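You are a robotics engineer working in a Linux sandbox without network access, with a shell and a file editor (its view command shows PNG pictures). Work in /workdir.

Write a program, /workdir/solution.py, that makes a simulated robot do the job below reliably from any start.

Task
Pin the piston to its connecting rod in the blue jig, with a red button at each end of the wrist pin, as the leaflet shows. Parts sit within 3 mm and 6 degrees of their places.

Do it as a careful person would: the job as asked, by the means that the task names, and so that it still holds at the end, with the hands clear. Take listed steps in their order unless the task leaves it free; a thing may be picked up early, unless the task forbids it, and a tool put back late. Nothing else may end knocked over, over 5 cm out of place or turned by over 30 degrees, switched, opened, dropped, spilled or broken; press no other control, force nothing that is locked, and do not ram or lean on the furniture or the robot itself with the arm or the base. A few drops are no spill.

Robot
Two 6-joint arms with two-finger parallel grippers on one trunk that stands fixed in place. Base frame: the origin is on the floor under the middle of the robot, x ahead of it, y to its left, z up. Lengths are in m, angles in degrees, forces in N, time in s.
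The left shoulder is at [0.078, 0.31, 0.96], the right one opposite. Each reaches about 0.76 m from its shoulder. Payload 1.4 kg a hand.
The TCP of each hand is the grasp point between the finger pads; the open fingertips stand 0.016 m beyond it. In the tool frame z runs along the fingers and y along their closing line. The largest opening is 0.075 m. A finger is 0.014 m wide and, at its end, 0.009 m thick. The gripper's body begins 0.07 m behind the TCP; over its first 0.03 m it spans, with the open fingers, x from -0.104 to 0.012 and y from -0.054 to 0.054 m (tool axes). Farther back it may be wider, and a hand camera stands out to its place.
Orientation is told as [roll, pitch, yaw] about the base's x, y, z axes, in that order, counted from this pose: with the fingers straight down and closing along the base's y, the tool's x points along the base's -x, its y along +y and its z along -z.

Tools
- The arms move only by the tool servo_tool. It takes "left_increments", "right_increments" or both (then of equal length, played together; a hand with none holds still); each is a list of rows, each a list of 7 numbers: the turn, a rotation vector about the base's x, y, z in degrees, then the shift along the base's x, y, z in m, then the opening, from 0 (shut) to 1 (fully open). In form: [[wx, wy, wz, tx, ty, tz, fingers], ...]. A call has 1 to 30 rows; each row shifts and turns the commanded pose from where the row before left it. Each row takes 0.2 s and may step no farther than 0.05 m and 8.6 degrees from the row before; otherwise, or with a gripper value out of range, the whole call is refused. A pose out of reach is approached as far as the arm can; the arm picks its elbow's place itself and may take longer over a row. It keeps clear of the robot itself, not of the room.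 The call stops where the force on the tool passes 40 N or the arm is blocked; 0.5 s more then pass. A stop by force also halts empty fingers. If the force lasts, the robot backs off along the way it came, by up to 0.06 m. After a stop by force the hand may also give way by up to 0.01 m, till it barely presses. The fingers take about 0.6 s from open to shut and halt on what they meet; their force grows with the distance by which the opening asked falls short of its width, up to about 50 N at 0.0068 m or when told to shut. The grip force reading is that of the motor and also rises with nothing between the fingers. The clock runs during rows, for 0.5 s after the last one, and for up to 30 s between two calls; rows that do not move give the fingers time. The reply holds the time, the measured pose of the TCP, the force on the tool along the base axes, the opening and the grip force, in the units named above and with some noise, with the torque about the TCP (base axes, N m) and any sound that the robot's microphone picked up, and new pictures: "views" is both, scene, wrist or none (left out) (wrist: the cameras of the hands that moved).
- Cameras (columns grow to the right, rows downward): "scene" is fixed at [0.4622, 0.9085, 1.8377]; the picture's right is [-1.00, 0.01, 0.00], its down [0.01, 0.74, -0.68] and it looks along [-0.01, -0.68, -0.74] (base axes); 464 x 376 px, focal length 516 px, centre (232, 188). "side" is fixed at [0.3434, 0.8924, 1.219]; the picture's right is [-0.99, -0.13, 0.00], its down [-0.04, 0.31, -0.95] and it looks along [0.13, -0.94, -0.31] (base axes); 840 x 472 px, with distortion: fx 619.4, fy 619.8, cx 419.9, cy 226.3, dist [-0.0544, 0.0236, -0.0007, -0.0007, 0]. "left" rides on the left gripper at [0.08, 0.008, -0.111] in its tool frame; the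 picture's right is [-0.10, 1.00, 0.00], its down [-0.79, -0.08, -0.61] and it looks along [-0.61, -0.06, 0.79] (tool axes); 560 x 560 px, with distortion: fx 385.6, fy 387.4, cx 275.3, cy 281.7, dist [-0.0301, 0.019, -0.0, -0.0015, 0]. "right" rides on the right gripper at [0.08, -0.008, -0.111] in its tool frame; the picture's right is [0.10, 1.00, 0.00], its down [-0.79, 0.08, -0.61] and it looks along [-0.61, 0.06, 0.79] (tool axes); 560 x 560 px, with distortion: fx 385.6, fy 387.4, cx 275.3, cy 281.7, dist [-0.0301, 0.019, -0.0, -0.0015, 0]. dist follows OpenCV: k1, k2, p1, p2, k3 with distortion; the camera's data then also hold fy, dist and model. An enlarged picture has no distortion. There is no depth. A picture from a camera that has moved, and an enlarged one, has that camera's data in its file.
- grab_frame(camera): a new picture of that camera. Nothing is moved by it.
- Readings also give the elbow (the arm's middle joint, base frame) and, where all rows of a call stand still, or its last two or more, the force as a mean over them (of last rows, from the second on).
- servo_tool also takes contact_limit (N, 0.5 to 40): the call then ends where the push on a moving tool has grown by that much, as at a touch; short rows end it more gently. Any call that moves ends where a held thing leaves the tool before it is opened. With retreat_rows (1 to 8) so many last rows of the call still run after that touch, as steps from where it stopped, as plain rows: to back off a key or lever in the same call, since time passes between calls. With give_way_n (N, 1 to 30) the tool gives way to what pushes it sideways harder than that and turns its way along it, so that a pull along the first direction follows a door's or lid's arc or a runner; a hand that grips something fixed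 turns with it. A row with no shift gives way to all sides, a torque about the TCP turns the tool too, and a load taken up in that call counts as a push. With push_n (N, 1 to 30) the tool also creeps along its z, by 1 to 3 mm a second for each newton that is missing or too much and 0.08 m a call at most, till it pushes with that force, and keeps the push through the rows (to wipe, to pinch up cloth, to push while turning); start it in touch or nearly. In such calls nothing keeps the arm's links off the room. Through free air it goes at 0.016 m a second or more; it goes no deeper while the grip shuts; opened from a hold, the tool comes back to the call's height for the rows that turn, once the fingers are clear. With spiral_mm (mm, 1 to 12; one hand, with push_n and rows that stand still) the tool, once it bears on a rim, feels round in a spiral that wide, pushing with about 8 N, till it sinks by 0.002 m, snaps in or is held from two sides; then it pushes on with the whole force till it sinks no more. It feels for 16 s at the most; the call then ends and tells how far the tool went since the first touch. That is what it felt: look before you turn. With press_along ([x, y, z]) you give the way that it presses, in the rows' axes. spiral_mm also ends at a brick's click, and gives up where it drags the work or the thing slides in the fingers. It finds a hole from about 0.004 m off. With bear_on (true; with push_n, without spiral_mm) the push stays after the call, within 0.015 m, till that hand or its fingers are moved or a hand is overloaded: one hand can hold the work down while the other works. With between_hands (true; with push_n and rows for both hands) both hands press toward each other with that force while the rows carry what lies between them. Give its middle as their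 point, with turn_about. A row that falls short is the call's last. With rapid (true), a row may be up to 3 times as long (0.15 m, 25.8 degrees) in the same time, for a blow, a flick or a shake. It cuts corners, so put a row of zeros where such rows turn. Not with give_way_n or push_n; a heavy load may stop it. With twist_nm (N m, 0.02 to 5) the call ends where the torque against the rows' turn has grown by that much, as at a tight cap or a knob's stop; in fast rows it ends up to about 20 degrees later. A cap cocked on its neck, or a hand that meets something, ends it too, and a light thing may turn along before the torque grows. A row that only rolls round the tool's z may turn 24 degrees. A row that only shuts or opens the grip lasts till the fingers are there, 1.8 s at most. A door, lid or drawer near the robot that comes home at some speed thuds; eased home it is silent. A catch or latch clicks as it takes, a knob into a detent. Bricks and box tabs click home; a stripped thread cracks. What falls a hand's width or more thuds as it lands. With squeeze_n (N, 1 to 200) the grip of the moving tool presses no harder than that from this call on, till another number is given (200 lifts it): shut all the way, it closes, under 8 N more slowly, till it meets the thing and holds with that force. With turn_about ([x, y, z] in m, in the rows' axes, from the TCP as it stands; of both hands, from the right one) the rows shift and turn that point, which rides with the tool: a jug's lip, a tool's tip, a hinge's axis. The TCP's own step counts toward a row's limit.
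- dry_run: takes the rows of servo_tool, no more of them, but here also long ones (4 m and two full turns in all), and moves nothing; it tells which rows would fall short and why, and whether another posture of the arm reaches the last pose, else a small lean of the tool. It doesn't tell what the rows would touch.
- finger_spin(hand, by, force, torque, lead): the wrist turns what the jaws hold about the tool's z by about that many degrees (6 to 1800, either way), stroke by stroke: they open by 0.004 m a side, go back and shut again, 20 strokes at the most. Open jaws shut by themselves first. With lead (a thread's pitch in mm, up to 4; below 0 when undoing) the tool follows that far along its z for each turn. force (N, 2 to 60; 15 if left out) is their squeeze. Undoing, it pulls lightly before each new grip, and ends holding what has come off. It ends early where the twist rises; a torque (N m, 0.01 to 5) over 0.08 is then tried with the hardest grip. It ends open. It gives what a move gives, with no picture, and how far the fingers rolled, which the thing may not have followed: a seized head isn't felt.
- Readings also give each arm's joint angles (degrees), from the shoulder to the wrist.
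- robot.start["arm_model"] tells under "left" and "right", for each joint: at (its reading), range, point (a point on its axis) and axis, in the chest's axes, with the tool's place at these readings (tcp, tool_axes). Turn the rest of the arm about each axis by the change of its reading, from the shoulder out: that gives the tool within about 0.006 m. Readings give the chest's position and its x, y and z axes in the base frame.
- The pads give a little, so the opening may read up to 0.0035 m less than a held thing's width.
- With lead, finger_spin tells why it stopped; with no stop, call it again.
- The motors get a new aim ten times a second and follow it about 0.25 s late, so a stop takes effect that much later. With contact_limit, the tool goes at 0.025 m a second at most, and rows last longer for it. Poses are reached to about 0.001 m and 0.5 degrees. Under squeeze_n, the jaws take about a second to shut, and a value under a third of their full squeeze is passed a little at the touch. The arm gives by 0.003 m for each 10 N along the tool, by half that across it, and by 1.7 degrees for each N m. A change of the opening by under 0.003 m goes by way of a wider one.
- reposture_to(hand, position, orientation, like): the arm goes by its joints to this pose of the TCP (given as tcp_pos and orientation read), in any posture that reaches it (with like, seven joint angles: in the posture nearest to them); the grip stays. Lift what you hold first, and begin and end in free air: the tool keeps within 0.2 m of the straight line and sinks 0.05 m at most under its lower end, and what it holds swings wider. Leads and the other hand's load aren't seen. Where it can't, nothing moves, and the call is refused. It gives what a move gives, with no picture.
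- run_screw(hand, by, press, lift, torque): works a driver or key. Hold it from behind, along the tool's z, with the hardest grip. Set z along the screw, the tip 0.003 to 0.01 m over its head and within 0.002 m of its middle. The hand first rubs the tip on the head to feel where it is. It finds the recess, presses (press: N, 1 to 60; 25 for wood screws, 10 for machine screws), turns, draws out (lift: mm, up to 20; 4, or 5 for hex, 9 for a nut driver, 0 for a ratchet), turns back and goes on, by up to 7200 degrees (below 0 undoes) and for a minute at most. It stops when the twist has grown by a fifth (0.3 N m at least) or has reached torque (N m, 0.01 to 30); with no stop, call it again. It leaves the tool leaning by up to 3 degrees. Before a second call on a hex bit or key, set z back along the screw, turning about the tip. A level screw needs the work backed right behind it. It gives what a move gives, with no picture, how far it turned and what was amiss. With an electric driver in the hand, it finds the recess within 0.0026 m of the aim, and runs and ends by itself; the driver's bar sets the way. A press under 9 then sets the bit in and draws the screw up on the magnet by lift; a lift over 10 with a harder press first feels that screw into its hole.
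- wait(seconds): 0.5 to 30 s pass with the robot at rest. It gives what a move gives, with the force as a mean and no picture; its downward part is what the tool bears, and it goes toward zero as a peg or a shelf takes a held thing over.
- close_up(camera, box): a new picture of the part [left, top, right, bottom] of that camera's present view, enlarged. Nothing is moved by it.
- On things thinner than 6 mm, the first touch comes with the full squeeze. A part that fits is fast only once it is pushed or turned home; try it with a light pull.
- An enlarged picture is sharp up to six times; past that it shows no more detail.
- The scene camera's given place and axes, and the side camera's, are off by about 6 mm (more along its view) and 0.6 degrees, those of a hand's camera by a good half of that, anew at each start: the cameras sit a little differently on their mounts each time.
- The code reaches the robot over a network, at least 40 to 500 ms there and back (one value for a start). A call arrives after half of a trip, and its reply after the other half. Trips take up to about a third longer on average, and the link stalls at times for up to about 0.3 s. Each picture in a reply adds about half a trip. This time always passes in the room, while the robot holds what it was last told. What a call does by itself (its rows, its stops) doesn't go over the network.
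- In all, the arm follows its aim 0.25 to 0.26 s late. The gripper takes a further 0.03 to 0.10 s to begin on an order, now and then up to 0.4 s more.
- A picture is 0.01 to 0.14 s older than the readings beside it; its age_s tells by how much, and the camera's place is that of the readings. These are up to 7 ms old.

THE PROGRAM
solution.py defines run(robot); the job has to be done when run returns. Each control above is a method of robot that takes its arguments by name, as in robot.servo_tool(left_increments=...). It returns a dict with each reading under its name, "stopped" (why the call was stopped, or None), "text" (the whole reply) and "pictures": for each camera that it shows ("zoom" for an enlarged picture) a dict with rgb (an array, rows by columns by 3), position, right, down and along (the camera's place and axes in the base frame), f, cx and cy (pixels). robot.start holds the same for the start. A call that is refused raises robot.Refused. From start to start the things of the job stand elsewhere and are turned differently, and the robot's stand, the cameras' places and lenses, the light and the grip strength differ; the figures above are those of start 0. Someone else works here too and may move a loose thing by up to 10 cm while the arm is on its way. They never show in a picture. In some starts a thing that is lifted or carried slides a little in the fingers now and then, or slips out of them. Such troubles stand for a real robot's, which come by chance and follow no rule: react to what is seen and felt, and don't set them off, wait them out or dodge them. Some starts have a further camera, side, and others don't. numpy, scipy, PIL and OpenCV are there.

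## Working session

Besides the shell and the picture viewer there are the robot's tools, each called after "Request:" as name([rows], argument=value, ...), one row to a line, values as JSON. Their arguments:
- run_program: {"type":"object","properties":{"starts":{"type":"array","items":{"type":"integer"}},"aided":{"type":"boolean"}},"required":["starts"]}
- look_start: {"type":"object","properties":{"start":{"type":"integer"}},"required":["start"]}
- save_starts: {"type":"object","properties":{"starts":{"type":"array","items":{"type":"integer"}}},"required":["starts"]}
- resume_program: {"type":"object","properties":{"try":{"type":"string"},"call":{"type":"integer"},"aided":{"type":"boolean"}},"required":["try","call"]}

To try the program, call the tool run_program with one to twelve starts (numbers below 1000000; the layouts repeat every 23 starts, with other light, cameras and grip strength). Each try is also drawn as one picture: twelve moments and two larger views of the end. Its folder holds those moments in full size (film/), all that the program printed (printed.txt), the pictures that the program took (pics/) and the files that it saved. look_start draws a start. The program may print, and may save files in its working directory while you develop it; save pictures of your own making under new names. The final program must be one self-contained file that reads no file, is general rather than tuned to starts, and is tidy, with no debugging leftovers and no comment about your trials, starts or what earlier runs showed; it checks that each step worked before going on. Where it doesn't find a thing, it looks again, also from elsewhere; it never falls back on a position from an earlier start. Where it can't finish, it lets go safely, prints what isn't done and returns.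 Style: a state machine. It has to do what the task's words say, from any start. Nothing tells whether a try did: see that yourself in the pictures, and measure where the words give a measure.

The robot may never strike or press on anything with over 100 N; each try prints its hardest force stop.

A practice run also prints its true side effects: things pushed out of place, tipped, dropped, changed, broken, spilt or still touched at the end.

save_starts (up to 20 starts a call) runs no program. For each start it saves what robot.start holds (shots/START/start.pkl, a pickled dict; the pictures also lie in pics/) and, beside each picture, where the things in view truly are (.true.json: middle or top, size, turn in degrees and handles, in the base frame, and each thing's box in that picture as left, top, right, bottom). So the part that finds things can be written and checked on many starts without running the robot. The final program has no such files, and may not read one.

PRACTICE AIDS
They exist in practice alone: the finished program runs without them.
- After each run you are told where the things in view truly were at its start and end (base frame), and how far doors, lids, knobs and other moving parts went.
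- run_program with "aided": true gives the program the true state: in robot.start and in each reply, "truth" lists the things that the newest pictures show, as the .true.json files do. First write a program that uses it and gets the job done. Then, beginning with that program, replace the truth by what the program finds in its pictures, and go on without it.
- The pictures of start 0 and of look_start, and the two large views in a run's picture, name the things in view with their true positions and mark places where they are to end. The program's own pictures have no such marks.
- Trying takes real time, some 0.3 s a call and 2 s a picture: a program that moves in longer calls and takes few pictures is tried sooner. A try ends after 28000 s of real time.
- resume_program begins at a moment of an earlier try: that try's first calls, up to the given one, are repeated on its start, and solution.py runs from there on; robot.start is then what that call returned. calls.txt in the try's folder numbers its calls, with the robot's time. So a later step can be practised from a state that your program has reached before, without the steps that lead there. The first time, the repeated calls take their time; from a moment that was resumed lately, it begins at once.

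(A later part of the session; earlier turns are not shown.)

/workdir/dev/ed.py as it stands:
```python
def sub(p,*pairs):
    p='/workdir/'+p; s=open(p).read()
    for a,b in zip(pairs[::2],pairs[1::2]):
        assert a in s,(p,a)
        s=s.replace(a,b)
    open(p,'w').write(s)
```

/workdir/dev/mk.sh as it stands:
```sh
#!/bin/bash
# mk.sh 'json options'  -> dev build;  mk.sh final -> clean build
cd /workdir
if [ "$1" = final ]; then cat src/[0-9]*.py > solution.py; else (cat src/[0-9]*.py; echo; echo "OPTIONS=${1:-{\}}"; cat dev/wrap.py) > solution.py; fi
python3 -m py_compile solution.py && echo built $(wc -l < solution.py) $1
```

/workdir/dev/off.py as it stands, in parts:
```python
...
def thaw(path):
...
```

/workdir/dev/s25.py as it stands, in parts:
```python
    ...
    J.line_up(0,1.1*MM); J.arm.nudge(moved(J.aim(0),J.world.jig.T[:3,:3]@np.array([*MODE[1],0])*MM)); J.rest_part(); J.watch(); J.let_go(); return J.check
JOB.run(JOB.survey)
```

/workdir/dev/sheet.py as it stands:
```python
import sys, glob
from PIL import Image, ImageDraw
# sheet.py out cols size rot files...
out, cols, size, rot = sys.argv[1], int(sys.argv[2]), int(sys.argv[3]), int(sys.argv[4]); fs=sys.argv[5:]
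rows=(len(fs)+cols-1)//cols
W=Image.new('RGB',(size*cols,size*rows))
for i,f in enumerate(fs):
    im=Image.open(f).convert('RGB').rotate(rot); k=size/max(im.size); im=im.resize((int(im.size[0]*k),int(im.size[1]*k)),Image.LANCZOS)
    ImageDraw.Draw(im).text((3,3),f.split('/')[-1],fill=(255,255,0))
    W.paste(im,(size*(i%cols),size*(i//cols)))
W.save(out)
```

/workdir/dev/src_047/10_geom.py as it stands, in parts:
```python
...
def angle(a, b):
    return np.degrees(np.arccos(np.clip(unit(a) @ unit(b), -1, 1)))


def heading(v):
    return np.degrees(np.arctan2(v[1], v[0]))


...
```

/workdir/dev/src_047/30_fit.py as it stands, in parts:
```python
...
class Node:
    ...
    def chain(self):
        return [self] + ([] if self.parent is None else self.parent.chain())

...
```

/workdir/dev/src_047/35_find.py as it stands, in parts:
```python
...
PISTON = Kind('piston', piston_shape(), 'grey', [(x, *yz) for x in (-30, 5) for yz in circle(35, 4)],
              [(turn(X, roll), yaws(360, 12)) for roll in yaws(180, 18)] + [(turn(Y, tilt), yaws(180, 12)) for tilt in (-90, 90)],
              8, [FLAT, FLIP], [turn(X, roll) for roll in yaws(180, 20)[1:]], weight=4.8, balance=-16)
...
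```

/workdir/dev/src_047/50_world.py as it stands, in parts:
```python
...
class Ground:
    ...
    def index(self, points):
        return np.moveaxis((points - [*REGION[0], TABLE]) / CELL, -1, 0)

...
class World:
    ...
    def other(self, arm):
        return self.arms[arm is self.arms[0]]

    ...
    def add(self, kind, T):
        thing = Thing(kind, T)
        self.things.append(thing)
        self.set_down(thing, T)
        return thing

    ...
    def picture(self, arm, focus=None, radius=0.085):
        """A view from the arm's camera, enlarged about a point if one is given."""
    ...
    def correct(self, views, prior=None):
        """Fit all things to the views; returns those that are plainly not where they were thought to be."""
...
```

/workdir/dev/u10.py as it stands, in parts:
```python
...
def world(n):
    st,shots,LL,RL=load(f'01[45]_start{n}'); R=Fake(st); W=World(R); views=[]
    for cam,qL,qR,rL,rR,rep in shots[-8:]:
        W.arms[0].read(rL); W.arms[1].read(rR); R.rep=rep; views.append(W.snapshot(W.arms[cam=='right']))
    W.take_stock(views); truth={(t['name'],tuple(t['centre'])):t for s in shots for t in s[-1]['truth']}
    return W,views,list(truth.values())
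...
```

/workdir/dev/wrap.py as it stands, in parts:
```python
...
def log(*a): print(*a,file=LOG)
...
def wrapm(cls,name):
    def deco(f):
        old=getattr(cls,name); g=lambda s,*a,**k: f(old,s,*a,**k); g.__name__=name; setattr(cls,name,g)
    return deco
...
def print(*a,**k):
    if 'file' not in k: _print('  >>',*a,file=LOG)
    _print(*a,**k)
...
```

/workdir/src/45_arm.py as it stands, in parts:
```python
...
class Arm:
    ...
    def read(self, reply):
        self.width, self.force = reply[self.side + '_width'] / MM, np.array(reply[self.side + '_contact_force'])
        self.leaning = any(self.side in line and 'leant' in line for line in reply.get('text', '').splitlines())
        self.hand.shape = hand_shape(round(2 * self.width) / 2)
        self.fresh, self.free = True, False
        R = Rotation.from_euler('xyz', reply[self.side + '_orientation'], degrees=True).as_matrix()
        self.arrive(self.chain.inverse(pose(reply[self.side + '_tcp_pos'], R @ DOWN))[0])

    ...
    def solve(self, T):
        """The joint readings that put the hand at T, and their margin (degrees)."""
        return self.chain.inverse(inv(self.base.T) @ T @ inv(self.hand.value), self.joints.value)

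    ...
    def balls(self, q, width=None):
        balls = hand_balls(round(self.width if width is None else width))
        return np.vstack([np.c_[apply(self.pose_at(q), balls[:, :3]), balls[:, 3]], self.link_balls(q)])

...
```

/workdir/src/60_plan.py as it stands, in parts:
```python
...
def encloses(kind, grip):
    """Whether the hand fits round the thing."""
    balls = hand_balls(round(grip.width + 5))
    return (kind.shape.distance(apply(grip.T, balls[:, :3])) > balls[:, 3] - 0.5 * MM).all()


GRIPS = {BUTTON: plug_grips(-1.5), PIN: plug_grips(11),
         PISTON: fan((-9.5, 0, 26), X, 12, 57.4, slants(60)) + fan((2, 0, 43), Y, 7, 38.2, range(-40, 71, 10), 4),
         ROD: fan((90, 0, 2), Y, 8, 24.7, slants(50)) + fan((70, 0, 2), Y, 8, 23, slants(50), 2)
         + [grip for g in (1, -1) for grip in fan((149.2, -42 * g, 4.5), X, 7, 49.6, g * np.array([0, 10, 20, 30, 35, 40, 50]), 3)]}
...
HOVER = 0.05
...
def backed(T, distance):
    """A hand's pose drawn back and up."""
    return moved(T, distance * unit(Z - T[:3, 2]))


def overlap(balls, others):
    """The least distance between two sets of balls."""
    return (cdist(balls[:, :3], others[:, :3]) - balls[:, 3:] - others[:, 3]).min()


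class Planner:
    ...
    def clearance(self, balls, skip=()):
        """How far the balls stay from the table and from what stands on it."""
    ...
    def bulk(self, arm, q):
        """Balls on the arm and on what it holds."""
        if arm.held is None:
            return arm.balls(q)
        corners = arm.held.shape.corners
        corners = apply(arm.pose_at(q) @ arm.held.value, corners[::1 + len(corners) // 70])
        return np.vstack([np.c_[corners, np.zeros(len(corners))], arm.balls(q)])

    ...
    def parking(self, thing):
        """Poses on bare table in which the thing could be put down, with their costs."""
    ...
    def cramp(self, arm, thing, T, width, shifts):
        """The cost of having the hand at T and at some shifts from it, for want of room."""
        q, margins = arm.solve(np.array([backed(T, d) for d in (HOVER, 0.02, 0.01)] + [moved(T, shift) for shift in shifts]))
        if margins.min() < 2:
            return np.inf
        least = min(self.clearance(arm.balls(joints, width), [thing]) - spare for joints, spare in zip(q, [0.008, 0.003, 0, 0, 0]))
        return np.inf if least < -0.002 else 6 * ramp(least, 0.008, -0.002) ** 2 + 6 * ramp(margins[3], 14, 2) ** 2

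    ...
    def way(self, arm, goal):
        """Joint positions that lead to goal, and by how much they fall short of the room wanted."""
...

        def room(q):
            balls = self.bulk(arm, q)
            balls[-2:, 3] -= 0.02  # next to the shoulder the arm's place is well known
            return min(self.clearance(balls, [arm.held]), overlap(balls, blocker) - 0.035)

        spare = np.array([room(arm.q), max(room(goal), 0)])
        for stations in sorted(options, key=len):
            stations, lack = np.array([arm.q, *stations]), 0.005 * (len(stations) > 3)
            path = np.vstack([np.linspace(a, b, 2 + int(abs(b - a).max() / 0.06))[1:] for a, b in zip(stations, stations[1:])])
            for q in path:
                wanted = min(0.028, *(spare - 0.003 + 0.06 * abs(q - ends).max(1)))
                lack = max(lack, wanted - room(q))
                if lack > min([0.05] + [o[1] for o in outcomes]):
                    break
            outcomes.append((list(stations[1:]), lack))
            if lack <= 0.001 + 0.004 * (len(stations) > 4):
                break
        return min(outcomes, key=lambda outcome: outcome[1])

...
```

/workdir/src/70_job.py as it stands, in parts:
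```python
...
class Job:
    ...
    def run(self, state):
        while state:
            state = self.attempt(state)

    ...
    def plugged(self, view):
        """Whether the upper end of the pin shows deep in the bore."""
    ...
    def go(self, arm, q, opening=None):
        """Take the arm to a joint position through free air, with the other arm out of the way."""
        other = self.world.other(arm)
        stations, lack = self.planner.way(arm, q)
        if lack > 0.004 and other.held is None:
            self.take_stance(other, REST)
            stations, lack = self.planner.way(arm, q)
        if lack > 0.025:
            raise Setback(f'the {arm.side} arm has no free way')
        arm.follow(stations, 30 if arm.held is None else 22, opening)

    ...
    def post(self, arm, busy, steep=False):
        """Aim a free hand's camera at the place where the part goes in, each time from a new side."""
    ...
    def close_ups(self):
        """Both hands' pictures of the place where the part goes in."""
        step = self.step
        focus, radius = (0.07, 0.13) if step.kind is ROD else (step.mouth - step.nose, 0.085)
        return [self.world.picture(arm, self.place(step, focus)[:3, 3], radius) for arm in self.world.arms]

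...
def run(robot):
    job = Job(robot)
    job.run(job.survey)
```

```bash
cd /workdir; python3 - <<'E'
import sys; sys.path.insert(0,'dev')
from ed import sub
sub('src/60_plan.py',
"""            stations, lack = np.array([arm.q, *stations]), 0.005 * (len(stations) > 3)
""","""            least = lack = (0.01 if arm.held else 0.005) * (len(stations) > 3)  # the detour is a last resort
            stations = np.array([arm.q, *stations])
""",
"            if lack <= 0.001 + 0.004 * (len(stations) > 4):","            if lack <= max(least, 0.001):")
sub('src/70_job.py',
"""        other = self.world.other(arm)
        stations, lack = self.planner.way(arm, q)
        if lack > 0.004 and other.held is None:
""","""        other = self.world.other(arm)
        stations, lack = self.planner.way(arm, q)
        if other.held is None and (lack > 0.004 or overlap(self.planner.bulk(arm, q), other.balls(other.q)) < 0.08):
""")
E
cat >> dev/s25.py <<'E'
E
python3 - <<'E'
s=open('/workdir/dev/s25.py').read()
s=s.replace("JOB.run(JOB.survey)",'''PROBED=set()
@wrapm(Job,'choose')
def _(old,J):
    k=len(J.fitted)
    if k in (3,4) and k not in PROBED and MODE[0]=='drop':
        PROBED.add(k); log('  PROBE',k)
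        J.post(J.arm,[J.world.other(J.arm).q],steep=True); J.world.correct([J.world.picture(J.arm)])
        v=J.close_ups(); J.world.correct(v); J.plugged(v[J.world.arms.index(J.arm)]); J.lookouts=[]
    return old(J)
JOB.run(JOB.survey)''')
open('/workdir/dev/s25.py','w').write(s)
E
echo '[["drop",3,0],["drop",4,0],["drop",3,0],["off",[5,0]],["drop",3,0],["drop",4,0],["off",[0,4.5]],["drop",3,0]]' > dev/ticket.txt; dev/mk.sh '{"minutes":75,"setbacks":5,"script":"/workdir/dev/s25.py"}'
```

```text
built 2327 {"minutes":75,"setbacks":5,"script":"/workdir/dev/s25.py"}
```

Request:
run_program(starts=[253,254,255,256,257,258,259,260])

```text
start 253: the program ran to its end; ended at 1310 s after 355 calls; force stops 0; side effects: none; picture: runs/050_start253/film.png
truly, at the start (base frame, m): red pin button middle [0.375, 0.039, 0.739], turned 112.0 degrees; forged piston middle [0.497, 0.095, 0.784], turned -2.0 degrees; bushed connecting rod middle [0.496, -0.314, 0.742], turned 162.0 degrees; steel wrist pin middle [0.465, 0.005, 0.769], turned 90.0 degrees; red pin button middle [0.387, -0.008, 0.739], turned -99.0 degrees; scrap tray middle [0.475, 0.38, 0.744], turned -90.0 degrees
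truly, at the end (base frame, m): red pin button middle [0.616, 0.025, 0.754], turned 50.0 degrees; forged piston middle [0.616, 0.033, 0.795], turned -91.0 degrees; bushed connecting rod middle [0.616, -0.059, 0.794], turned -90.0 degrees; steel wrist pin middle [0.615, 0.024, 0.795], turned 135.0 degrees; red pin button middle [0.616, 0.025, 0.835], turned -154.0 degrees; scrap tray middle [0.475, 0.38, 0.744], turned -90.0 degrees; black cover nut middle [0.557, 0.527, 0.827], turned -90.0 degrees; black cover nut middle [0.592, 0.527, 0.827], turned -90.0 degrees
test ['off', [5, 0]]
The piston is pinned to its rod, with a button at each end.

start 254: the program ran to its end; ended at 1015 s after 330 calls; force stops 0; side effects: none; picture: runs/050_start254/film.png
truly, at the start (base frame, m): red pin button middle [0.62, 0.226, 0.739], turned 15.0 degrees; forged piston middle [0.447, 0.343, 0.78], turned 126.0 degrees; bushed connecting rod middle [0.545, -0.243, 0.742], turned 139.0 degrees; steel wrist pin middle [0.517, 0.075, 0.761], turned 77.0 degrees; red pin button middle [0.419, 0.005, 0.739], turned 176.0 degrees; scrap tray middle [0.475, 0.48, 0.744], turned -90.0 degrees; black cover nut middle [0.557, 0.627, 0.827], turned -90.0 degrees; black cover nut middle [0.592, 0.627, 0.827], turned -90.0 degrees; gold pump cover middle [0.575, 0.671, 0.814], turned -90.0 degrees; blue gear housing middle [0.575, 0.671, 0.792], turned -90.0 degrees; black cover nut middle [0.575, 0.716, 0.827], turned -90.0 degrees
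truly, at the end (base frame, m): red pin button middle [0.616, 0.124, 0.849], turned 10.0 degrees; forged piston middle [0.614, 0.133, 0.795], turned -90.0 degrees; bushed connecting rod middle [0.614, 0.043, 0.794], turned -90.0 degrees; steel wrist pin middle [0.614, 0.125, 0.795], turned 91.0 degrees; red pin button middle [0.615, 0.125, 0.754], turned 147.0 degrees; scrap tray middle [0.475, 0.48, 0.744], turned -90.0 degrees
test ['drop', 4, 0]
solution.py:2327: RuntimeWarning: Mean of empty slice.
  log('  PLUG',r,seen.sum(),o.misfit(1.5*o.grain)[1][seen].mean(),'dip',90-angle(view.camera.p-mouth,Z)); return r
  ret = ret.dtype.type(ret / rcount)
Setback: test drop.
The piston is pinned to its rod, with a button at each end.

start 255: the program ran to its end; ended at 1483 s after 412 calls; force stops 0; side effects: none; picture: runs/050_start255/film.png
truly, at the start (base frame, m): red pin button middle [0.409, 0.08, 0.739], turned -90.0 degrees; forged piston middle [0.439, 0.295, 0.781], turned 23.0 degrees; bushed connecting rod middle [0.537, -0.305, 0.742], turned -43.0 degrees; steel wrist pin middle [0.561, 0.122, 0.761], turned 3.0 degrees; red pin button middle [0.448, -0.077, 0.743], turned -38.0 degrees; scrap tray middle [0.475, 0.392, 0.744], turned -93.0 degrees
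truly, at the end (base frame, m): red pin button middle [0.615, 0.024, 0.754], turned -71.0 degrees; forged piston middle [0.615, 0.033, 0.795], turned -88.0 degrees; bushed connecting rod middle [0.615, -0.058, 0.794], turned -90.0 degrees; steel wrist pin middle [0.615, 0.024, 0.795], turned 22.0 degrees; red pin button middle [0.615, 0.025, 0.835], turned 2.0 degrees; scrap tray middle [0.475, 0.392, 0.744], turned -93.0 degrees; black cover nut middle [0.557, 0.527, 0.827], turned -90.0 degrees; black cover nut middle [0.592, 0.527, 0.827], turned -90.0 degrees
test ['drop', 3, 0]
Setback: the rod is not where it was expected.
Setback: the right arm was stopped: stopped in row 12 (right hand): the held thing left the tool; the commanded pose is now the measured one.
solution.py:2327: RuntimeWarning: Mean of empty slice.
  log('  PLUG',r,seen.sum(),o.misfit(1.5*o.grain)[1][seen].mean(),'dip',90-angle(view.camera.p-mouth,Z)); return r
  ret = ret.dtype.type(ret / rcount)
Setback: test drop.
The piston is pinned to its rod, with a button at each end.

start 256: the program ran to its end; ended at 1004 s after 314 calls; force stops 0; side effects: none; picture: runs/050_start256/film.png
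truly, at the start (base frame, m): red pin button middle [0.331, 0.161, 0.739], turned 8.0 degrees; forged piston middle [0.58, 0.238, 0.781], turned 113.0 degrees; bushed connecting rod middle [0.368, -0.159, 0.742], turned -80.0 degrees; steel wrist pin middle [0.472, 0.071, 0.761], turned -62.0 degrees; red pin button middle [0.337, -0.001, 0.739], turned -111.0 degrees; scrap tray middle [0.425, 0.43, 0.744], turned -90.0 degrees
truly, at the end (base frame, m): red pin button middle [0.566, 0.073, 0.848], turned -96.0 degrees; forged piston middle [0.565, 0.083, 0.795], turned -90.0 degrees; bushed connecting rod middle [0.564, -0.008, 0.794], turned -90.0 degrees; steel wrist pin middle [0.565, 0.075, 0.795], turned -113.0 degrees; red pin button middle [0.565, 0.075, 0.754], turned -125.0 degrees; scrap tray middle [0.425, 0.43, 0.744], turned -90.0 degrees; black cover nut middle [0.507, 0.577, 0.827], turned -90.0 degrees; black cover nut middle [0.542, 0.577, 0.827], turned -90.0 degrees; rusty gear middle [0.575, 0.47, 0.764], turned -90.0 degrees
test ['drop', 4, 0]
solution.py:2327: RuntimeWarning: Mean of empty slice.
  log('  PLUG',r,seen.sum(),o.misfit(1.5*o.grain)[1][seen].mean(),'dip',90-angle(view.camera.p-mouth,Z)); return r
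  ret = ret.dtype.type(ret / rcount)
Setback: test drop.
The piston is pinned to its rod, with a button at each end.

start 257: the program ran to its end; ended at 776 s after 229 calls; force stops 0; side effects: none; picture: runs/050_start257/film.png
truly, at the start (base frame, m): red pin button middle [0.571, 0.2, 0.739], turned -100.0 degrees; forged piston middle [0.47, 0.279, 0.781], turned 5.0 degrees; bushed connecting rod middle [0.443, -0.118, 0.742], turned -155.0 degrees; steel wrist pin middle [0.402, 0.111, 0.761], turned -101.0 degrees; red pin button middle [0.502, 0.1, 0.739], turned 172.0 degrees; scrap tray middle [0.475, 0.43, 0.744], turned -90.0 degrees; black cover nut middle [0.557, 0.577, 0.827], turned -90.0 degrees; black cover nut middle [0.592, 0.577, 0.827], turned -90.0 degrees; gold pump cover middle [0.575, 0.62, 0.814], turned -90.0 degrees; blue gear housing middle [0.575, 0.62, 0.792], turned -90.0 degrees
truly, at the end (base frame, m): red pin button middle [0.571, 0.2, 0.739], turned -100.0 degrees; forged piston middle [0.615, 0.083, 0.795], turned -88.0 degrees; bushed connecting rod middle [0.615, -0.007, 0.794], turned -90.0 degrees; steel wrist pin middle [0.509, 0.032, 0.742], turned -164.0 degrees; red pin button middle [0.615, 0.074, 0.754], turned 170.0 degrees; piston leaflet middle [0.842, 0.014, 0.863], turned -90.0 degrees; scrap tray middle [0.475, 0.43, 0.744], turned -90.0 degrees; rusty gear middle [0.625, 0.47, 0.764], turned -90.0 degrees; gear carton middle [0.625, 0.47, 0.74], turned -90.0 degrees
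test ['drop', 3, 0]
solution.py:2327: RuntimeWarning: Mean of empty slice.
  log('  PLUG',r,seen.sum(),o.misfit(1.5*o.grain)[1][seen].mean(),'dip',90-angle(view.camera.p-mouth,Z)); return r
  ret = ret.dtype.type(ret / rcount)
Setback: test drop.
ed
    outline.search(3 * outline.grain)
    ~~~~~~~~~~~~~~^^^^^^^^^^^^^^^^^^^
  File "solution.py", line 529, in search
    low, high = np.maximum(self.pixels.min(0) - reach - 6 * scale, 0).astype(int), (self.pixels.max(0) + reach + 7 * scale).astype(int)
                           ~~~~~~~~~~~~~~~^^^
    return umr_minimum(a, axis, None, out, keepdims, initial, where)
ValueError: zero-size array to reduction operation minimum which has no identity

start 258: the program ran to its end; ended at 343 s after 89 calls; force stops 0; side effects: none; picture: runs/050_start258/film.png
truly, at the start (base frame, m): red pin button middle [0.306, 0.039, 0.739], turned 116.0 degrees; forged piston middle [0.428, 0.379, 0.759], turned 143.0 degrees; bushed connecting rod middle [0.451, -0.224, 0.742], turned 1.0 degrees; steel wrist pin middle [0.345, 0.065, 0.742], turned -104.0 degrees; red pin button middle [0.358, -0.085, 0.739], turned 52.0 degrees; scrap tray middle [0.346, 0.473, 0.744], turned -160.0 degrees
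truly, at the end (base frame, m): red pin button middle [0.566, 0.076, 0.754], turned 133.0 degrees; forged piston middle [0.457, 0.326, 0.759], turned 119.0 degrees; bushed connecting rod middle [0.451, -0.224, 0.742], turned 1.0 degrees; steel wrist pin middle [0.345, 0.065, 0.742], turned -104.0 degrees; red pin button middle [0.358, -0.085, 0.739], turned 52.0 degrees; rusty gear middle [0.575, 0.47, 0.764], turned -90.0 degrees; gear carton middle [0.575, 0.47, 0.74], turned -90.0 degrees; black cover nut middle [0.507, 0.577, 0.827], turned -90.0 degrees; scrap tray middle [0.346, 0.473, 0.744], turned -160.0 degrees; black cover nut middle [0.542, 0.577, 0.827], turned -90.0 degrees; gold pump cover middle [0.525, 0.621, 0.814], turned -90.0 degrees; blue gear housing middle [0.525, 0.621, 0.792], turned -90.0 degrees; black cover nut middle [0.525, 0.666, 0.827], turned -90.0 degrees; piston leaflet middle [0.78, -0.11, 0.863], turned -82.0 degrees; gear pump leaflet middle [0.823, 0.62, 0.863], turned -90.0 degrees
test ['off', [0, 4.5]]
Setback: the piston has moved.
Setback: no grip that is within reach leads to the jig.
Setback: no grip that is within reach leads to the jig.
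Setback: no grip that is within reach leads to the jig.
Setback: the left arm was stopped: out of reach.

start 259: the program ran to its end; ended at 850 s after 260 calls; force stops 0; side effects: none; picture: runs/050_start259/film.png
truly, at the start (base frame, m): red pin button middle [0.318, 0.053, 0.739], turned -87.0 degrees; forged piston middle [0.499, 0.211, 0.784], turned 48.0 degrees; bushed connecting rod middle [0.404, -0.198, 0.742], turned -103.0 degrees; steel wrist pin middle [0.475, 0.1, 0.761], turned -19.0 degrees; red pin button middle [0.372, 0.026, 0.741], turned 88.0 degrees; scrap tray middle [0.425, 0.38, 0.744], turned -90.0 degrees
truly, at the end (base frame, m): red pin button middle [0.565, 0.025, 0.754], turned -67.0 degrees; forged piston middle [0.565, 0.034, 0.795], turned -90.0 degrees; bushed connecting rod middle [0.565, -0.056, 0.794], turned -90.0 degrees; steel wrist pin middle [0.551, 0.105, 0.742], turned -104.0 degrees; red pin button middle [0.372, 0.026, 0.741], turned 88.0 degrees; piston leaflet middle [0.795, -0.132, 0.863], turned -91.0 degrees
test ['drop', 3, 0]
Setback: the piston has moved.
solution.py:2327: RuntimeWarning: Mean of empty slice.
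  log('  PLUG',r,seen.sum(),o.misfit(1.5*o.grain)[1][seen].mean(),'dip',90-angle(view.camera.p-mouth,Z)); return r
  ret = ret.dtype.type(ret / rcount)
Setback: test drop.
ed
    outline.search(3 * outline.grain)
    ~~~~~~~~~~~~~~^^^^^^^^^^^^^^^^^^^
  File "solution.py", line 529, in search
    low, high = np.maximum(self.pixels.min(0) - reach - 6 * scale, 0).astype(int), (self.pixels.max(0) + reach + 7 * scale).astype(int)
                           ~~~~~~~~~~~~~~~^^^
    return umr_minimum(a, axis, None, out, keepdims, initial, where)
ValueError: zero-size array to reduction operation minimum which has no identity

start 260: the program ran to its end; ended at 945 s after 282 calls; force stops 0; side effects: none; picture: runs/050_start260/film.png
truly, at the start (base frame, m): red pin button middle [0.461, 0.208, 0.741], turned -95.0 degrees; forged piston middle [0.518, 0.348, 0.78], turned -2.0 degrees; bushed connecting rod middle [0.369, -0.091, 0.742], turned -16.0 degrees; steel wrist pin middle [0.331, 0.1, 0.761], turned -19.0 degrees; red pin button middle [0.464, 0.044, 0.739], turned -80.0 degrees; scrap tray middle [0.425, 0.53, 0.744], turned -90.0 degrees
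truly, at the end (base frame, m): red pin button middle [0.564, 0.174, 0.835], turned -171.0 degrees; forged piston middle [0.564, 0.183, 0.795], turned -90.0 degrees; bushed connecting rod middle [0.564, 0.092, 0.794], turned -90.0 degrees; steel wrist pin middle [0.564, 0.174, 0.795], turned 44.0 degrees; red pin button middle [0.564, 0.175, 0.754], turned 22.0 degrees; scrap tray middle [0.425, 0.53, 0.744], turned -90.0 degrees
test ['drop', 3, 0]
solution.py:2327: RuntimeWarning: Mean of empty slice.
  log('  PLUG',r,seen.sum(),o.misfit(1.5*o.grain)[1][seen].mean(),'dip',90-angle(view.camera.p-mouth,Z)); return r
  ret = ret.dtype.type(ret / rcount)
Setback: test drop.
The piston is pinned to its rod, with a button at each end.
```

```bash
cd /workdir; for s in 254 256; do echo "#### $s"; awk '/DROP/{p=1} p' runs/050_start$s/log.txt | cut -c1-170; done; grep -h PLUG runs/050*/log.txt
```

```text
#### 254
  DROP at [614.3 119.1 894.6]
  >> Setback: test drop.
== recover #300 t=929 cpu=239 step 4
    offset depth 62.0 (mouth 19) aside [-2.  -1.4  0. ] tilt 0.2
  move #304 l want [-12.3   7.4  47.9] left [ 2.   0.4 -0.4] 0.0d bias [-0.   0.3 -0.5  0.2 -0.1 -0.3] F [-2.6  0.7 -1.7] w12.1
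    offset depth 57.5 (mouth 19) aside [-2.7 -4.2  0. ] tilt 0.4
== fathom #304 t=941 cpu=239 step 4
    offset depth -0.0 (mouth 19) aside [-0. -0.  0.] tilt 0.0
== check #307 t=941 cpu=241 step 4
    offset depth -0.0 (mouth 19) aside [-0. -0.  0.] tilt 0.0
  look #309 1.2s rod0.82/0.4 pis0.76/1.3 
    offset depth -0.0 (mouth 19) aside [ 0. -0.  0.] tilt 0.1
== push #309 t=941 cpu=244 step 4
    offset depth -0.0 (mouth 19) aside [ 0. -0.  0.] tilt 0.1
  way l 0.0s to (0.61 0.12 lean 34 to -31) n1 lack 0
  move #310 l want [ 17.7 -10.5 -39.9] left [-0.4 -2.9  3.3] 0.4d bias [ 0.2 -0.3  0.1 -0.1  0.1 -0.2] F [-2.7  0.3 -1.3] w12.1
    offset depth -0.0 (mouth 19) aside [ 0. -0.  0.] tilt 0.1
  move #313 l want [ -0.3  -3.9 -31.1] left [-0.1  1.1 -4.9] 0.7d bias [ 0.1  0.3 -0.2  0.2 -0.2 -0.5] F [0.  1.1 0. ] w0.0
    offset depth 0.0 (mouth 19) aside [ 0. -0.  0.] tilt 0.1
  move #316 l want [ -1.1  -0.6 -15.7] left [-7.2  5.1 -7.3] 2.1d bias [ 0.1  0.1  0.5  0.5  0.4 -0.2] F [-1.4 -0.4  0. ] w0.0
    offset depth 0.0 (mouth 19) aside [ 0. -0.  0.] tilt 0.1
  move #319 l want [ -5.7   6.3 -11.5] left [-6.5  5.7 -9.7] 2.4d bias [ 0.   0.1  0.5  0.4  0.3 -0.2] F [1.5 0.1 5.2] push [-0. -0. -3.] w0.0
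  move #320 l want [0. 0. 0.] left [-1.9  2.9  6.7] 0.7d bias [ 0.   0.1  0.5  0.4  0.3 -0.2] F [-0.4 -1.6  2.8] push [-0. -0. -6.] w0.0
  move #321 l want [0. 0. 0.] left [-2.   0.4 -1.5] 0.7d bias [ 0.   0.1  0.5  0.4  0.3 -0.2] F [ 3.2 -1.4  2.8] push [0. 0. 0.] w0.0
  move #322 l want [-13.9   8.2  47.3] left [ 6.4 -2.7  8.4] 1.9d bias [-0.  -0.  -0.2 -0.3 -0.2 -0.3] F [-1.5  0.3 -1.1] w0.0
== check #323 t=987 cpu=246 step 4
    offset depth -0.0 (mouth 19) aside [-0. -0.  0.] tilt 0.0
  look #325 1.3s rod0.82/0.3 pis0.75/1.4 
    offset depth 0.0 (mouth 19) aside [0. 0. 0.] tilt 0.1
== choose #325 t=987 cpu=249 step 5
== finish #325 t=987 cpu=249 step 5
  way l 0.2s to (0.24 0.33 lean 12 to 0) n1 lack 0
  move #328 l want [-360.4  208.1  106.2] left [ 1.7 -2.8  1.1] 0.4d bias [ 0.4 -0.1 -0.2 -0.2 -0.1  0. ] F [0.6 0.7 0. ] w75.2
  way r 0.1s to (0.24 -0.33 lean 12 to -0) n1 lack 0
  move #330 r want [-227.4 -307.9   35.6] left [ 0.5 -0.1  4.6] 0.1d bias [ 0.2 -0.1  0.1 -0.3  0.3 -0. ] F [-0.1 -0.2  0. ] w74.8
== report #330 t=1015 cpu=250 step 5
  >> The piston is pinned to its rod, with a button at each end.
end 330 1015.4 249.69575085
#### 256
  DROP at [563.1  78.8 892.9]
  >> Setback: test drop.
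== recover #288 t=931 cpu=236 step 4
    offset depth 61.1 (mouth 19) aside [0.  1.4 0. ] tilt 0.5
  move #292 l want [-10.5  11.1  47.6] left [0.6 2.2 0.6] 0.3d bias [-0.1 -0.5  0.5 -0.5  0.2 -0.5] F [-1.2  1.2 -1. ] w11.6
    offset depth 61.3 (mouth 19) aside [-1.2  1.2  0. ] tilt 0.7
== fathom #292 t=943 cpu=236 step 4
    offset depth -0.0 (mouth 19) aside [-0.  0.  0.] tilt 0.0
== check #295 t=943 cpu=238 step 4
    offset depth -0.0 (mouth 19) aside [-0.  0.  0.] tilt 0.0
  look #297 1.2s rod0.81/0.4 pis0.75/0.8 
    offset depth -0.1 (mouth 19) aside [ 0. -0.  0.] tilt 0.0
== push #297 t=943 cpu=240 step 4
    offset depth -0.1 (mouth 19) aside [ 0. -0.  0.] tilt 0.0
  way l 0.0s to (0.56 0.08 lean 36 to -47) n1 lack 0
  move #298 l want [ 10.9 -10.2 -46.4] left [-0.1 -1.5  0.6] 0.4d bias [ 0.  -0.2 -0.3  0.1  0.3 -0.2] F [-1.1  1.3 -0.6] w11.6
    offset depth -0.1 (mouth 19) aside [ 0. -0.  0.] tilt 0.0
  move #300 l want [ -0.6  -2.  -34.4] left [-2.8  0.2 -2. ] 0.7d bias [ 0.  -0.2 -0.   0.3  0.1 -0.3] F [ 2.  -0.9  1. ] w0.3
    offset depth 0.1 (mouth 19) aside [ 0.4 -0.1  0. ] tilt 0.0
  move #303 l want [ -1.4   1.3 -12.4] left [-8.   4.2 -8.5] 2.1d bias [-0.   0.   0.5  0.5  0.4 -0.2] F [ 2.5 -0.5  0.7] w0.3
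    offset depth 0.0 (mouth 19) aside [ 0.3 -0.1  0. ] tilt 0.1
  move #306 l want [ -6.2   4.7 -12.1] left [-6.   4.1 -8.5] 2.2d bias [-0.1  0.1  0.4  0.4  0.4 -0.4] F [ 0.4 -0.8  4.2] push [-0. -0. -3.] w0.3
  move #307 l want [0. 0. 0.] left [-0.1 -0.9  0.4] 0.1d bias [-0.1  0.1  0.4  0.4  0.4 -0.4] F [0.1 0.1 6.9] push [-0. -0. -6.] w0.3
  move #308 l want [0. 0. 0.] left [-0.3  2.  -2.7] 0.5d bias [-0.1  0.1  0.4  0.4  0.4 -0.4] F [-1.4  0.6 -0.1] push [0. 0. 0.] w0.3
  move #309 l want [-11.4  11.8  47.2] left [ 5.5 -2.8  7.4] 1.9d bias [-0.1 -0.3  0.4 -0.5  0.1 -0.5] F [-1.9 -0.6 -0.9] w0.3
== check #310 t=989 cpu=243 step 4
    offset depth -0.0 (mouth 19) aside [-0.  0.  0.] tilt 0.0
  look #312 1.0s rod0.81/0.4 pis0.75/1.1 
    offset depth -0.1 (mouth 19) aside [-0.1  0.1  0. ] tilt 0.2
== choose #312 t=989 cpu=245 step 5
== finish #312 t=989 cpu=245 step 5
  way l 0.1s to (0.24 0.33 lean 12 to 0) n1 lack 0
  move #314 l want [-307.6  238.    99.2] left [ 1.5 -0.1  1. ] 0.4d bias [ 0.1 -0.1  0.1 -0.3  0.5 -0.4] F [-1.   0.2 -0.2] w75.2
== report #314 t=1004 cpu=246 step 5
  >> The piston is pinned to its rod, with a button at each end.
end 314 1003.5 245.611497843
  PLUG False 0 nan dip 11.040685548256434
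  PLUG False 0 nan dip 26.74338998552168
  PLUG False 0 nan dip 11.829216799259754
  PLUG False 0 nan dip 26.380925163558707
  PLUG False 0 nan dip 11.205723269835275
  PLUG False 0 nan dip 37.61679301081365
  PLUG False 0 nan dip 9.902882761242935
  PLUG False 0 nan dip 12.823711722284287
  PLUG False 0 nan dip 12.250622600100428
  PLUG True 66 0.7212464582961121 dip 58.70144966701088
  PLUG True 65 0.7516617419077166 dip 58.80479918139905
```

```bash
cd /workdir; awk '/^== choose/{n++} n>=2' runs/050_start258/log.txt | cut -c1-220; grep "stock" runs/050_start258/log.txt
```

```text
== choose #81 t=300 cpu=121 step 1
== fetch #81 t=300 cpu=121 step 1
  route 4.1s l w38 (0.45 0.35 lean 20 to 136 back)->(0.54 0.31 lean 70 to 30) | l w57 (0.56 0.32 lean 30 to -60)->(0.55 0.09 lean 30 to 1)
  way l 0.2s to (0.45 0.35 lean 20 to 136 back) n3 lack 0
  move #83 l want [-98.8 252.6   8.5] left [ 1.8 -0.8 -3.6] 0.4d bias [-0.2  0.5 -0.2 -0.   0.2  0.2] F [-3.7  0.3  0.2] w53.6
  look #84 5.3s str0.67/0.1 pis0.06/0.9 cra0.73/0.5 
  >> Setback: the piston has moved.
== recover #84 t=313 cpu=128 step 1
  move #85 l want [ 4.1 -4.2 34.5] left [ 1.4 -2.1 -0.1] 0.2d bias [-0.2  0.4 -0.3  0.2  0.1  0. ] F [ 2.9 -0.3 -0.3] w53.6
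== choose #85 t=323 cpu=128 step 1
== fetch #85 t=323 cpu=128 step 1
  >> Setback: no grip that is within reach leads to the jig.
== recover #85 t=323 cpu=130 step 1
  move #86 l want [ 1.6 -1.7 13.8] left [-3.6 -1.7  0.9] 0.6d bias [ 0.  -0.   0.5  0.3  0.1  0. ] F [-2.7 -0.3 -0.9] w53.6
== choose #86 t=330 cpu=130 step 1
== fetch #86 t=330 cpu=130 step 1
  >> Setback: no grip that is within reach leads to the jig.
== recover #86 t=330 cpu=132 step 1
  move #87 l want [ 1.6 -1.7 13.8] left [-13.9   1.1   5. ] 3.9d bias [-0.   0.3 -0.1  0.5  0.1  0.1] F [3.5 0.3 0.2] w53.6
== choose #87 t=338 cpu=132 step 1
== fetch #87 t=338 cpu=132 step 1
  >> Setback: no grip that is within reach leads to the jig.
== recover #87 t=338 cpu=134 step 1
   TEXT 88 left hand out of reach, approached as far as the arm can: row 4 (row 4: joint 4 at its end (1 is at the shoulder); short by 0.0 m and 0.0 degrees)
  move #89 l want [ 1.1 -1.6 13.9] left [-2.6 -0.1 11.9] 0.8d bias [-0.   0.3 -0.1  0.5  0.1  0.1] F [ 2.4 -0.1 -0.3] w53.6
  >> Setback: the left arm was stopped: out of reach.
== recover #89 t=343 cpu=134 step 1
end 89 342.9 134.44643561
  stock 427s jig [557.4  82.1 729.6] up0; strip [408.5  60.1 730.6] up0; rod [ 366.5 -221.1  739.3] up0; piston [415.5 382.8 766.8] up89; cradle [405.9 204.2 729.8] up0; button [354.1 -80.2 736.3] up2; button [300.4  41.8 736.8] up2; pin [339.9  68.2 735. ] up91;
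```

```bash
cd /workdir; python3 dev/sheet.py pics/a.png 3 520 0 runs/050_start254/v309_0.jpg runs/050_start254/v309_1.jpg runs/050_start254/v325_0.jpg runs/050_start256/v297_0.jpg runs/050_start256/v312_0.jpg runs/050_start258/v084_0.jpg; cat > dev/k3.py <<'E'
exec(open('/workdir/dev/off.py').read())
job,_=thaw('/workdir/runs/050_start258/cp_85.pkl'); W,P=job.world,job.planner; th=job.part
print(th.T, [(t.kind.name,(t.p*1e3).round()) for t in W.things])
grips=[g for g in GRIPS[PISTON] if encloses(PISTON,g)]
for a in W.arms:
  for g in grips:
    for k,tw in enumerate(PISTON.twins):
        T=th.T@tw@g.T
        if T[2,2]>-0.3: continue
        q,m=a.solve(T)
        if m>-15:
            qq,ms=a.solve(np.array([backed(T,d) for d in (HOVER,0.02,0.01)]+[T]))
            print(a.side,'w',g.width,'lean %.0f to %.0f'%(angle(T[:3,2],-Z),heading(T[:3,2])),'back' if T[2,0]>0 else '','m %.0f'%m,ms.round(),np.degrees(q).round(),'clear',[round(P.clearance(a.balls(j,g.opening),[th])*1e3) for j in qq],'cramp %.1f'%P.cramp(a,th,T,g.opening,[0*Z]))
print(np.degrees(W.arms[0].chain.limits).round().T, len(P.parking(th)))
E
export OMP_NUM_THREADS=1; timeout 300 python3 dev/k3.py
```

```text
[[-0.004 -0.679  0.734  0.442]
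 [-0.018 -0.734 -0.679  0.33 ]
 [ 1.    -0.016 -0.009  0.766]
 [ 0.     0.     0.     1.   ]] [('jig', array([555.,  83., 729.])), ('strip', array([407.,  60., 729.])), ('rod', array([ 364., -221.,  739.])), ('piston', array([442., 330., 766.])), ('cradle', array([403., 205., 730.])), ('button', array([351., -80., 736.])), ('button', array([555.,  83., 754.])), ('pin', array([337.,  68., 736.]))]
left w 38.2 lean 69 to -42  m 8 [6. 7. 8. 8.] [-33.  36. 139. -30.  23. -57.] clear [-18, -21, -22, -33] cramp inf
left w 38.2 lean 69 to -42 back m 6 [5. 5. 6. 6.] [-39.  55. 132. -30.  20. 110.] clear [-24, -39, -39, -39] cramp inf
left w 38.2 lean 59 to -42  m 19 [17. 18. 18. 19.] [-30.  30. 137. -17.  33. -60.] clear [-3, -12, -15, -21] cramp inf
left w 38.2 lean 59 to -42 back m 12 [15. 15. 13. 12.] [-38.  47. 133. -19.  30. 106.] clear [-29, -39, -39, -39] cramp inf
left w 38.2 lean 49 to -42  m 29 [28. 29. 29. 29.] [-25.  27. 134.  -7.  44. -60.] clear [1, -12, -12, -15] cramp inf
left w 38.2 lean 49 to -42 back m 12 [18. 14. 13. 12.] [-36.  40. 134. -11.  40. 106.] clear [-25, -39, -39, -39] cramp inf
left w 38.2 lean 39 to -42  m 39 [39. 39. 39. 39.] [-21.  25. 129.   2.  54. -58.] clear [3, -14, -17, -20] cramp inf
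left w 38.2 lean 39 to -42 back m 10 [14. 12. 11. 10.] [-32.  34. 133.  -3.  51. 108.] clear [-21, -31, -36, -39] cramp inf
left w 38.2 lean 29 to -41  m 49 [49. 49. 49. 49.] [-16.  26. 124.  10.  64. -56.] clear [10, -15, -21, -21] cramp inf
left w 38.2 lean 31 to 136 back m -12 [-17. -14. -13. -12.] [ 10.  90.  13. 100. 105. -30.] clear [-17, -20, -22, -23] cramp inf
left w 38.2 lean 29 to -41 back m 8 [10.  9.  8.  8.] [-28.  30. 131.   4.  61. 110.] clear [-20, -21, -21, -21] cramp inf
left w 38.2 lean 19 to -40  m 57 [58. 58. 58. 57.] [-12.  28. 118.  19.  73. -54.] clear [27, -2, -11, -17] cramp inf
left w 38.2 lean 21 to 135 back m 9 [1. 7. 8. 9.] [  8.  70.  47.  76. 101. -33.] clear [-1, 0, -1, -1] cramp inf
left w 38.2 lean 19 to -40 back m 5 [6. 5. 5. 5.] [-24.  28. 128.  12.  71. 113.] clear [-5, -19, -21, -21] cramp inf
[[-148.  -88.    2.  -88.    2. -118.]
 [ 173.  118.  175.   88.  178.  118.]] 672
```

View /workdir/pics/a.png

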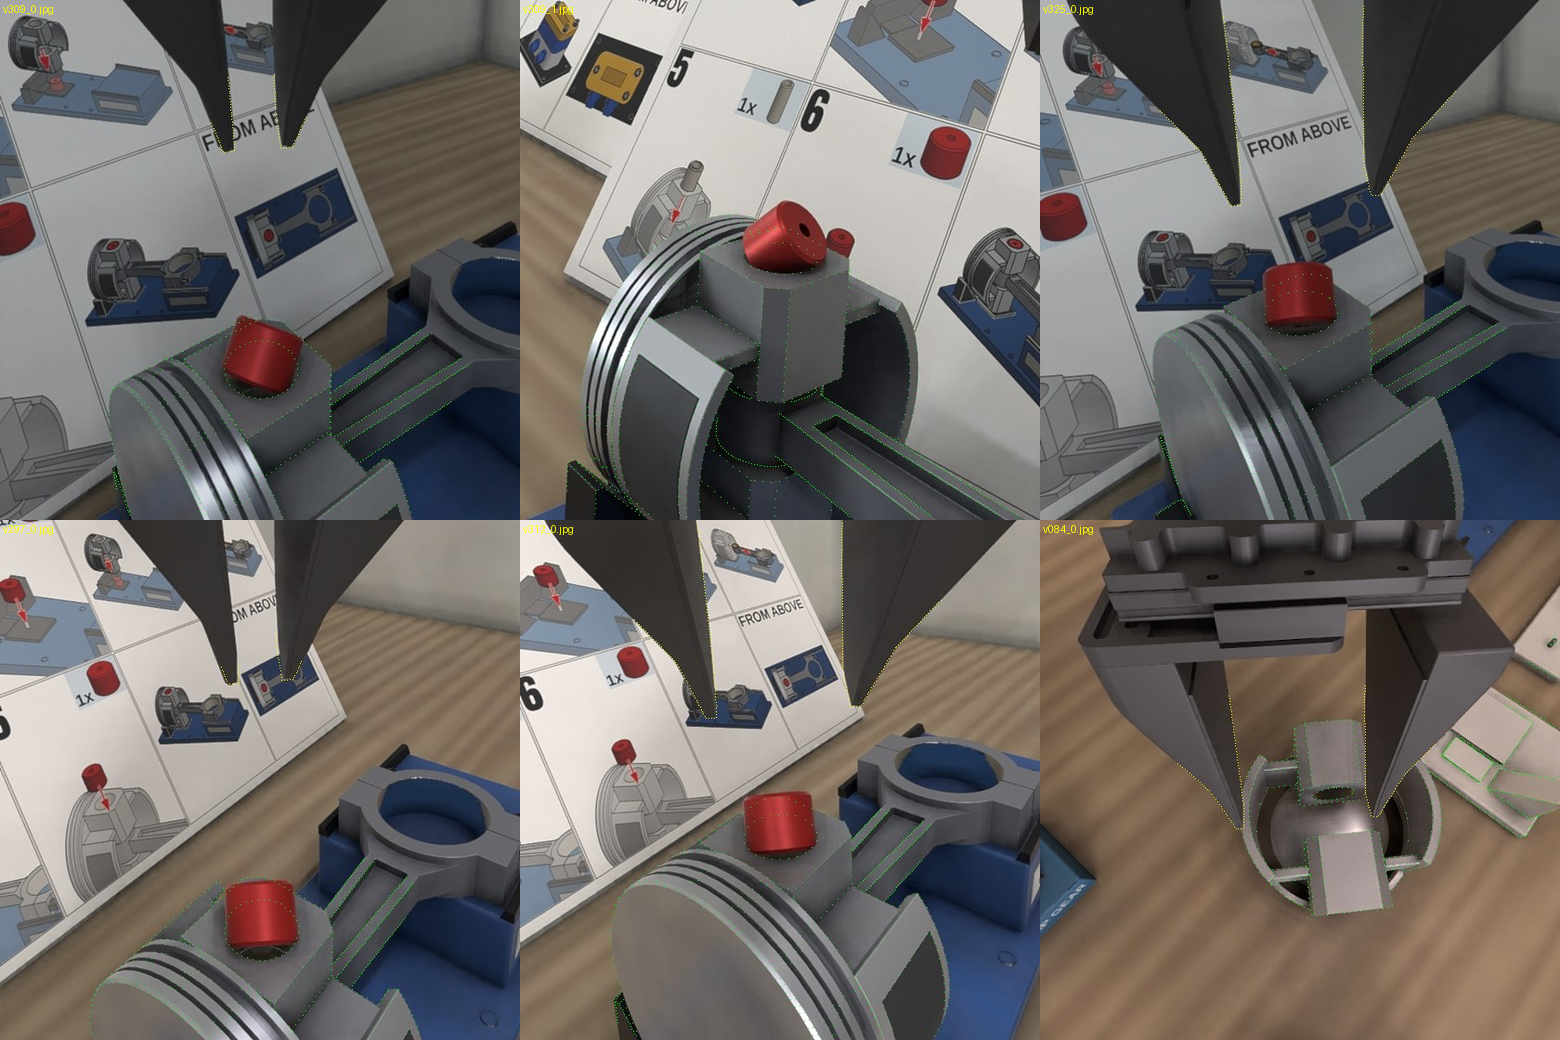

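```bash
cd /workdir; cat dev/g9.py; ls dev/sv | tr '\n' ' '; grep -l "has moved" runs/0[345]*/log.txt | wc -l; ls -d runs/0[345]*/ | wc -l; for f in $(grep -l "has moved" runs/04[4-7]*/log.txt runs/050*/log.txt); do echo $f $(grep -h "has moved" $f | awk '{print $4}'); done
```

```text
exec(open('/workdir/dev/off.py').read())
def tell(T):
    z=T[:3,2]; return '%.0f%s'%(angle(z,-Z),'' if T[2,0]<0 else 'h')
for a in sys.argv[1:]:
    W,views,_=load_stage(a); W.ground=Ground(views,W.things); P=Planner(W); J=W.jig.T; B=sorted(W.all(BUTTON),key=lambda b:-abs(b.T[2,2]))
    print('L%2d'%(int(a.lstrip('r'))%23),end=' ')
    for things,z,entry,dz in ((B[:1],24,21*Z,0),(W.all(PISTON),64.8,30*Z,0),(W.all(ROD),64.8,48*X,0),(W.all(PIN),64.5,52*Z,42),(B[1:],105,17*Z,13.5)):
        if not things: continue
        th=things[0]; e=J[:3,:3]@entry*MM
        try:
            legs=P.route(th,J@pose((z+dz)*MM*Z),e); ar,g,A,Bp=legs[-1]
            print(th.kind.name[:3],'|'.join(f'{a.side[0]}{g.width:.0f} {tell(A@g.T)}>{tell(Bp@g.T)}' for a,g,A,Bp in legs),'m%.0f'%ar.solve(moved(Bp@g.T,e))[1],end='; ')
        except Setback as x: print(th.kind.name,x,end='; ')
        th.value=J@pose(z*MM*Z)
    print(flush=True)
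100.pkl 101.pkl 102.pkl 103.pkl 104.pkl 104b.pkl 105.pkl 105b.pkl 106.pkl 106b.pkl 107.pkl 107b.pkl 108.pkl 108b.pkl 109.pkl 109b.pkl 110.pkl 110b.pkl 111.pkl 111b.pkl 112.pkl 112b.pkl 113.pkl 113b.pkl 114.pkl 114b.pkl 92.pkl 93.pkl 94.pkl 95.pkl 96.pkl 97.pkl 98.pkl 99.pkl 18
104
runs/044_start208/log.txt piston
runs/044_start214/log.txt button
runs/044_start221/log.txt rod
runs/044_start227/log.txt piston
runs/044_start229/log.txt button
runs/046_start230/log.txt rod
runs/046_start232/log.txt piston
runs/046_start234/log.txt pin
runs/047_start246/log.txt button
runs/050_start258/log.txt piston
runs/050_start259/log.txt piston
```

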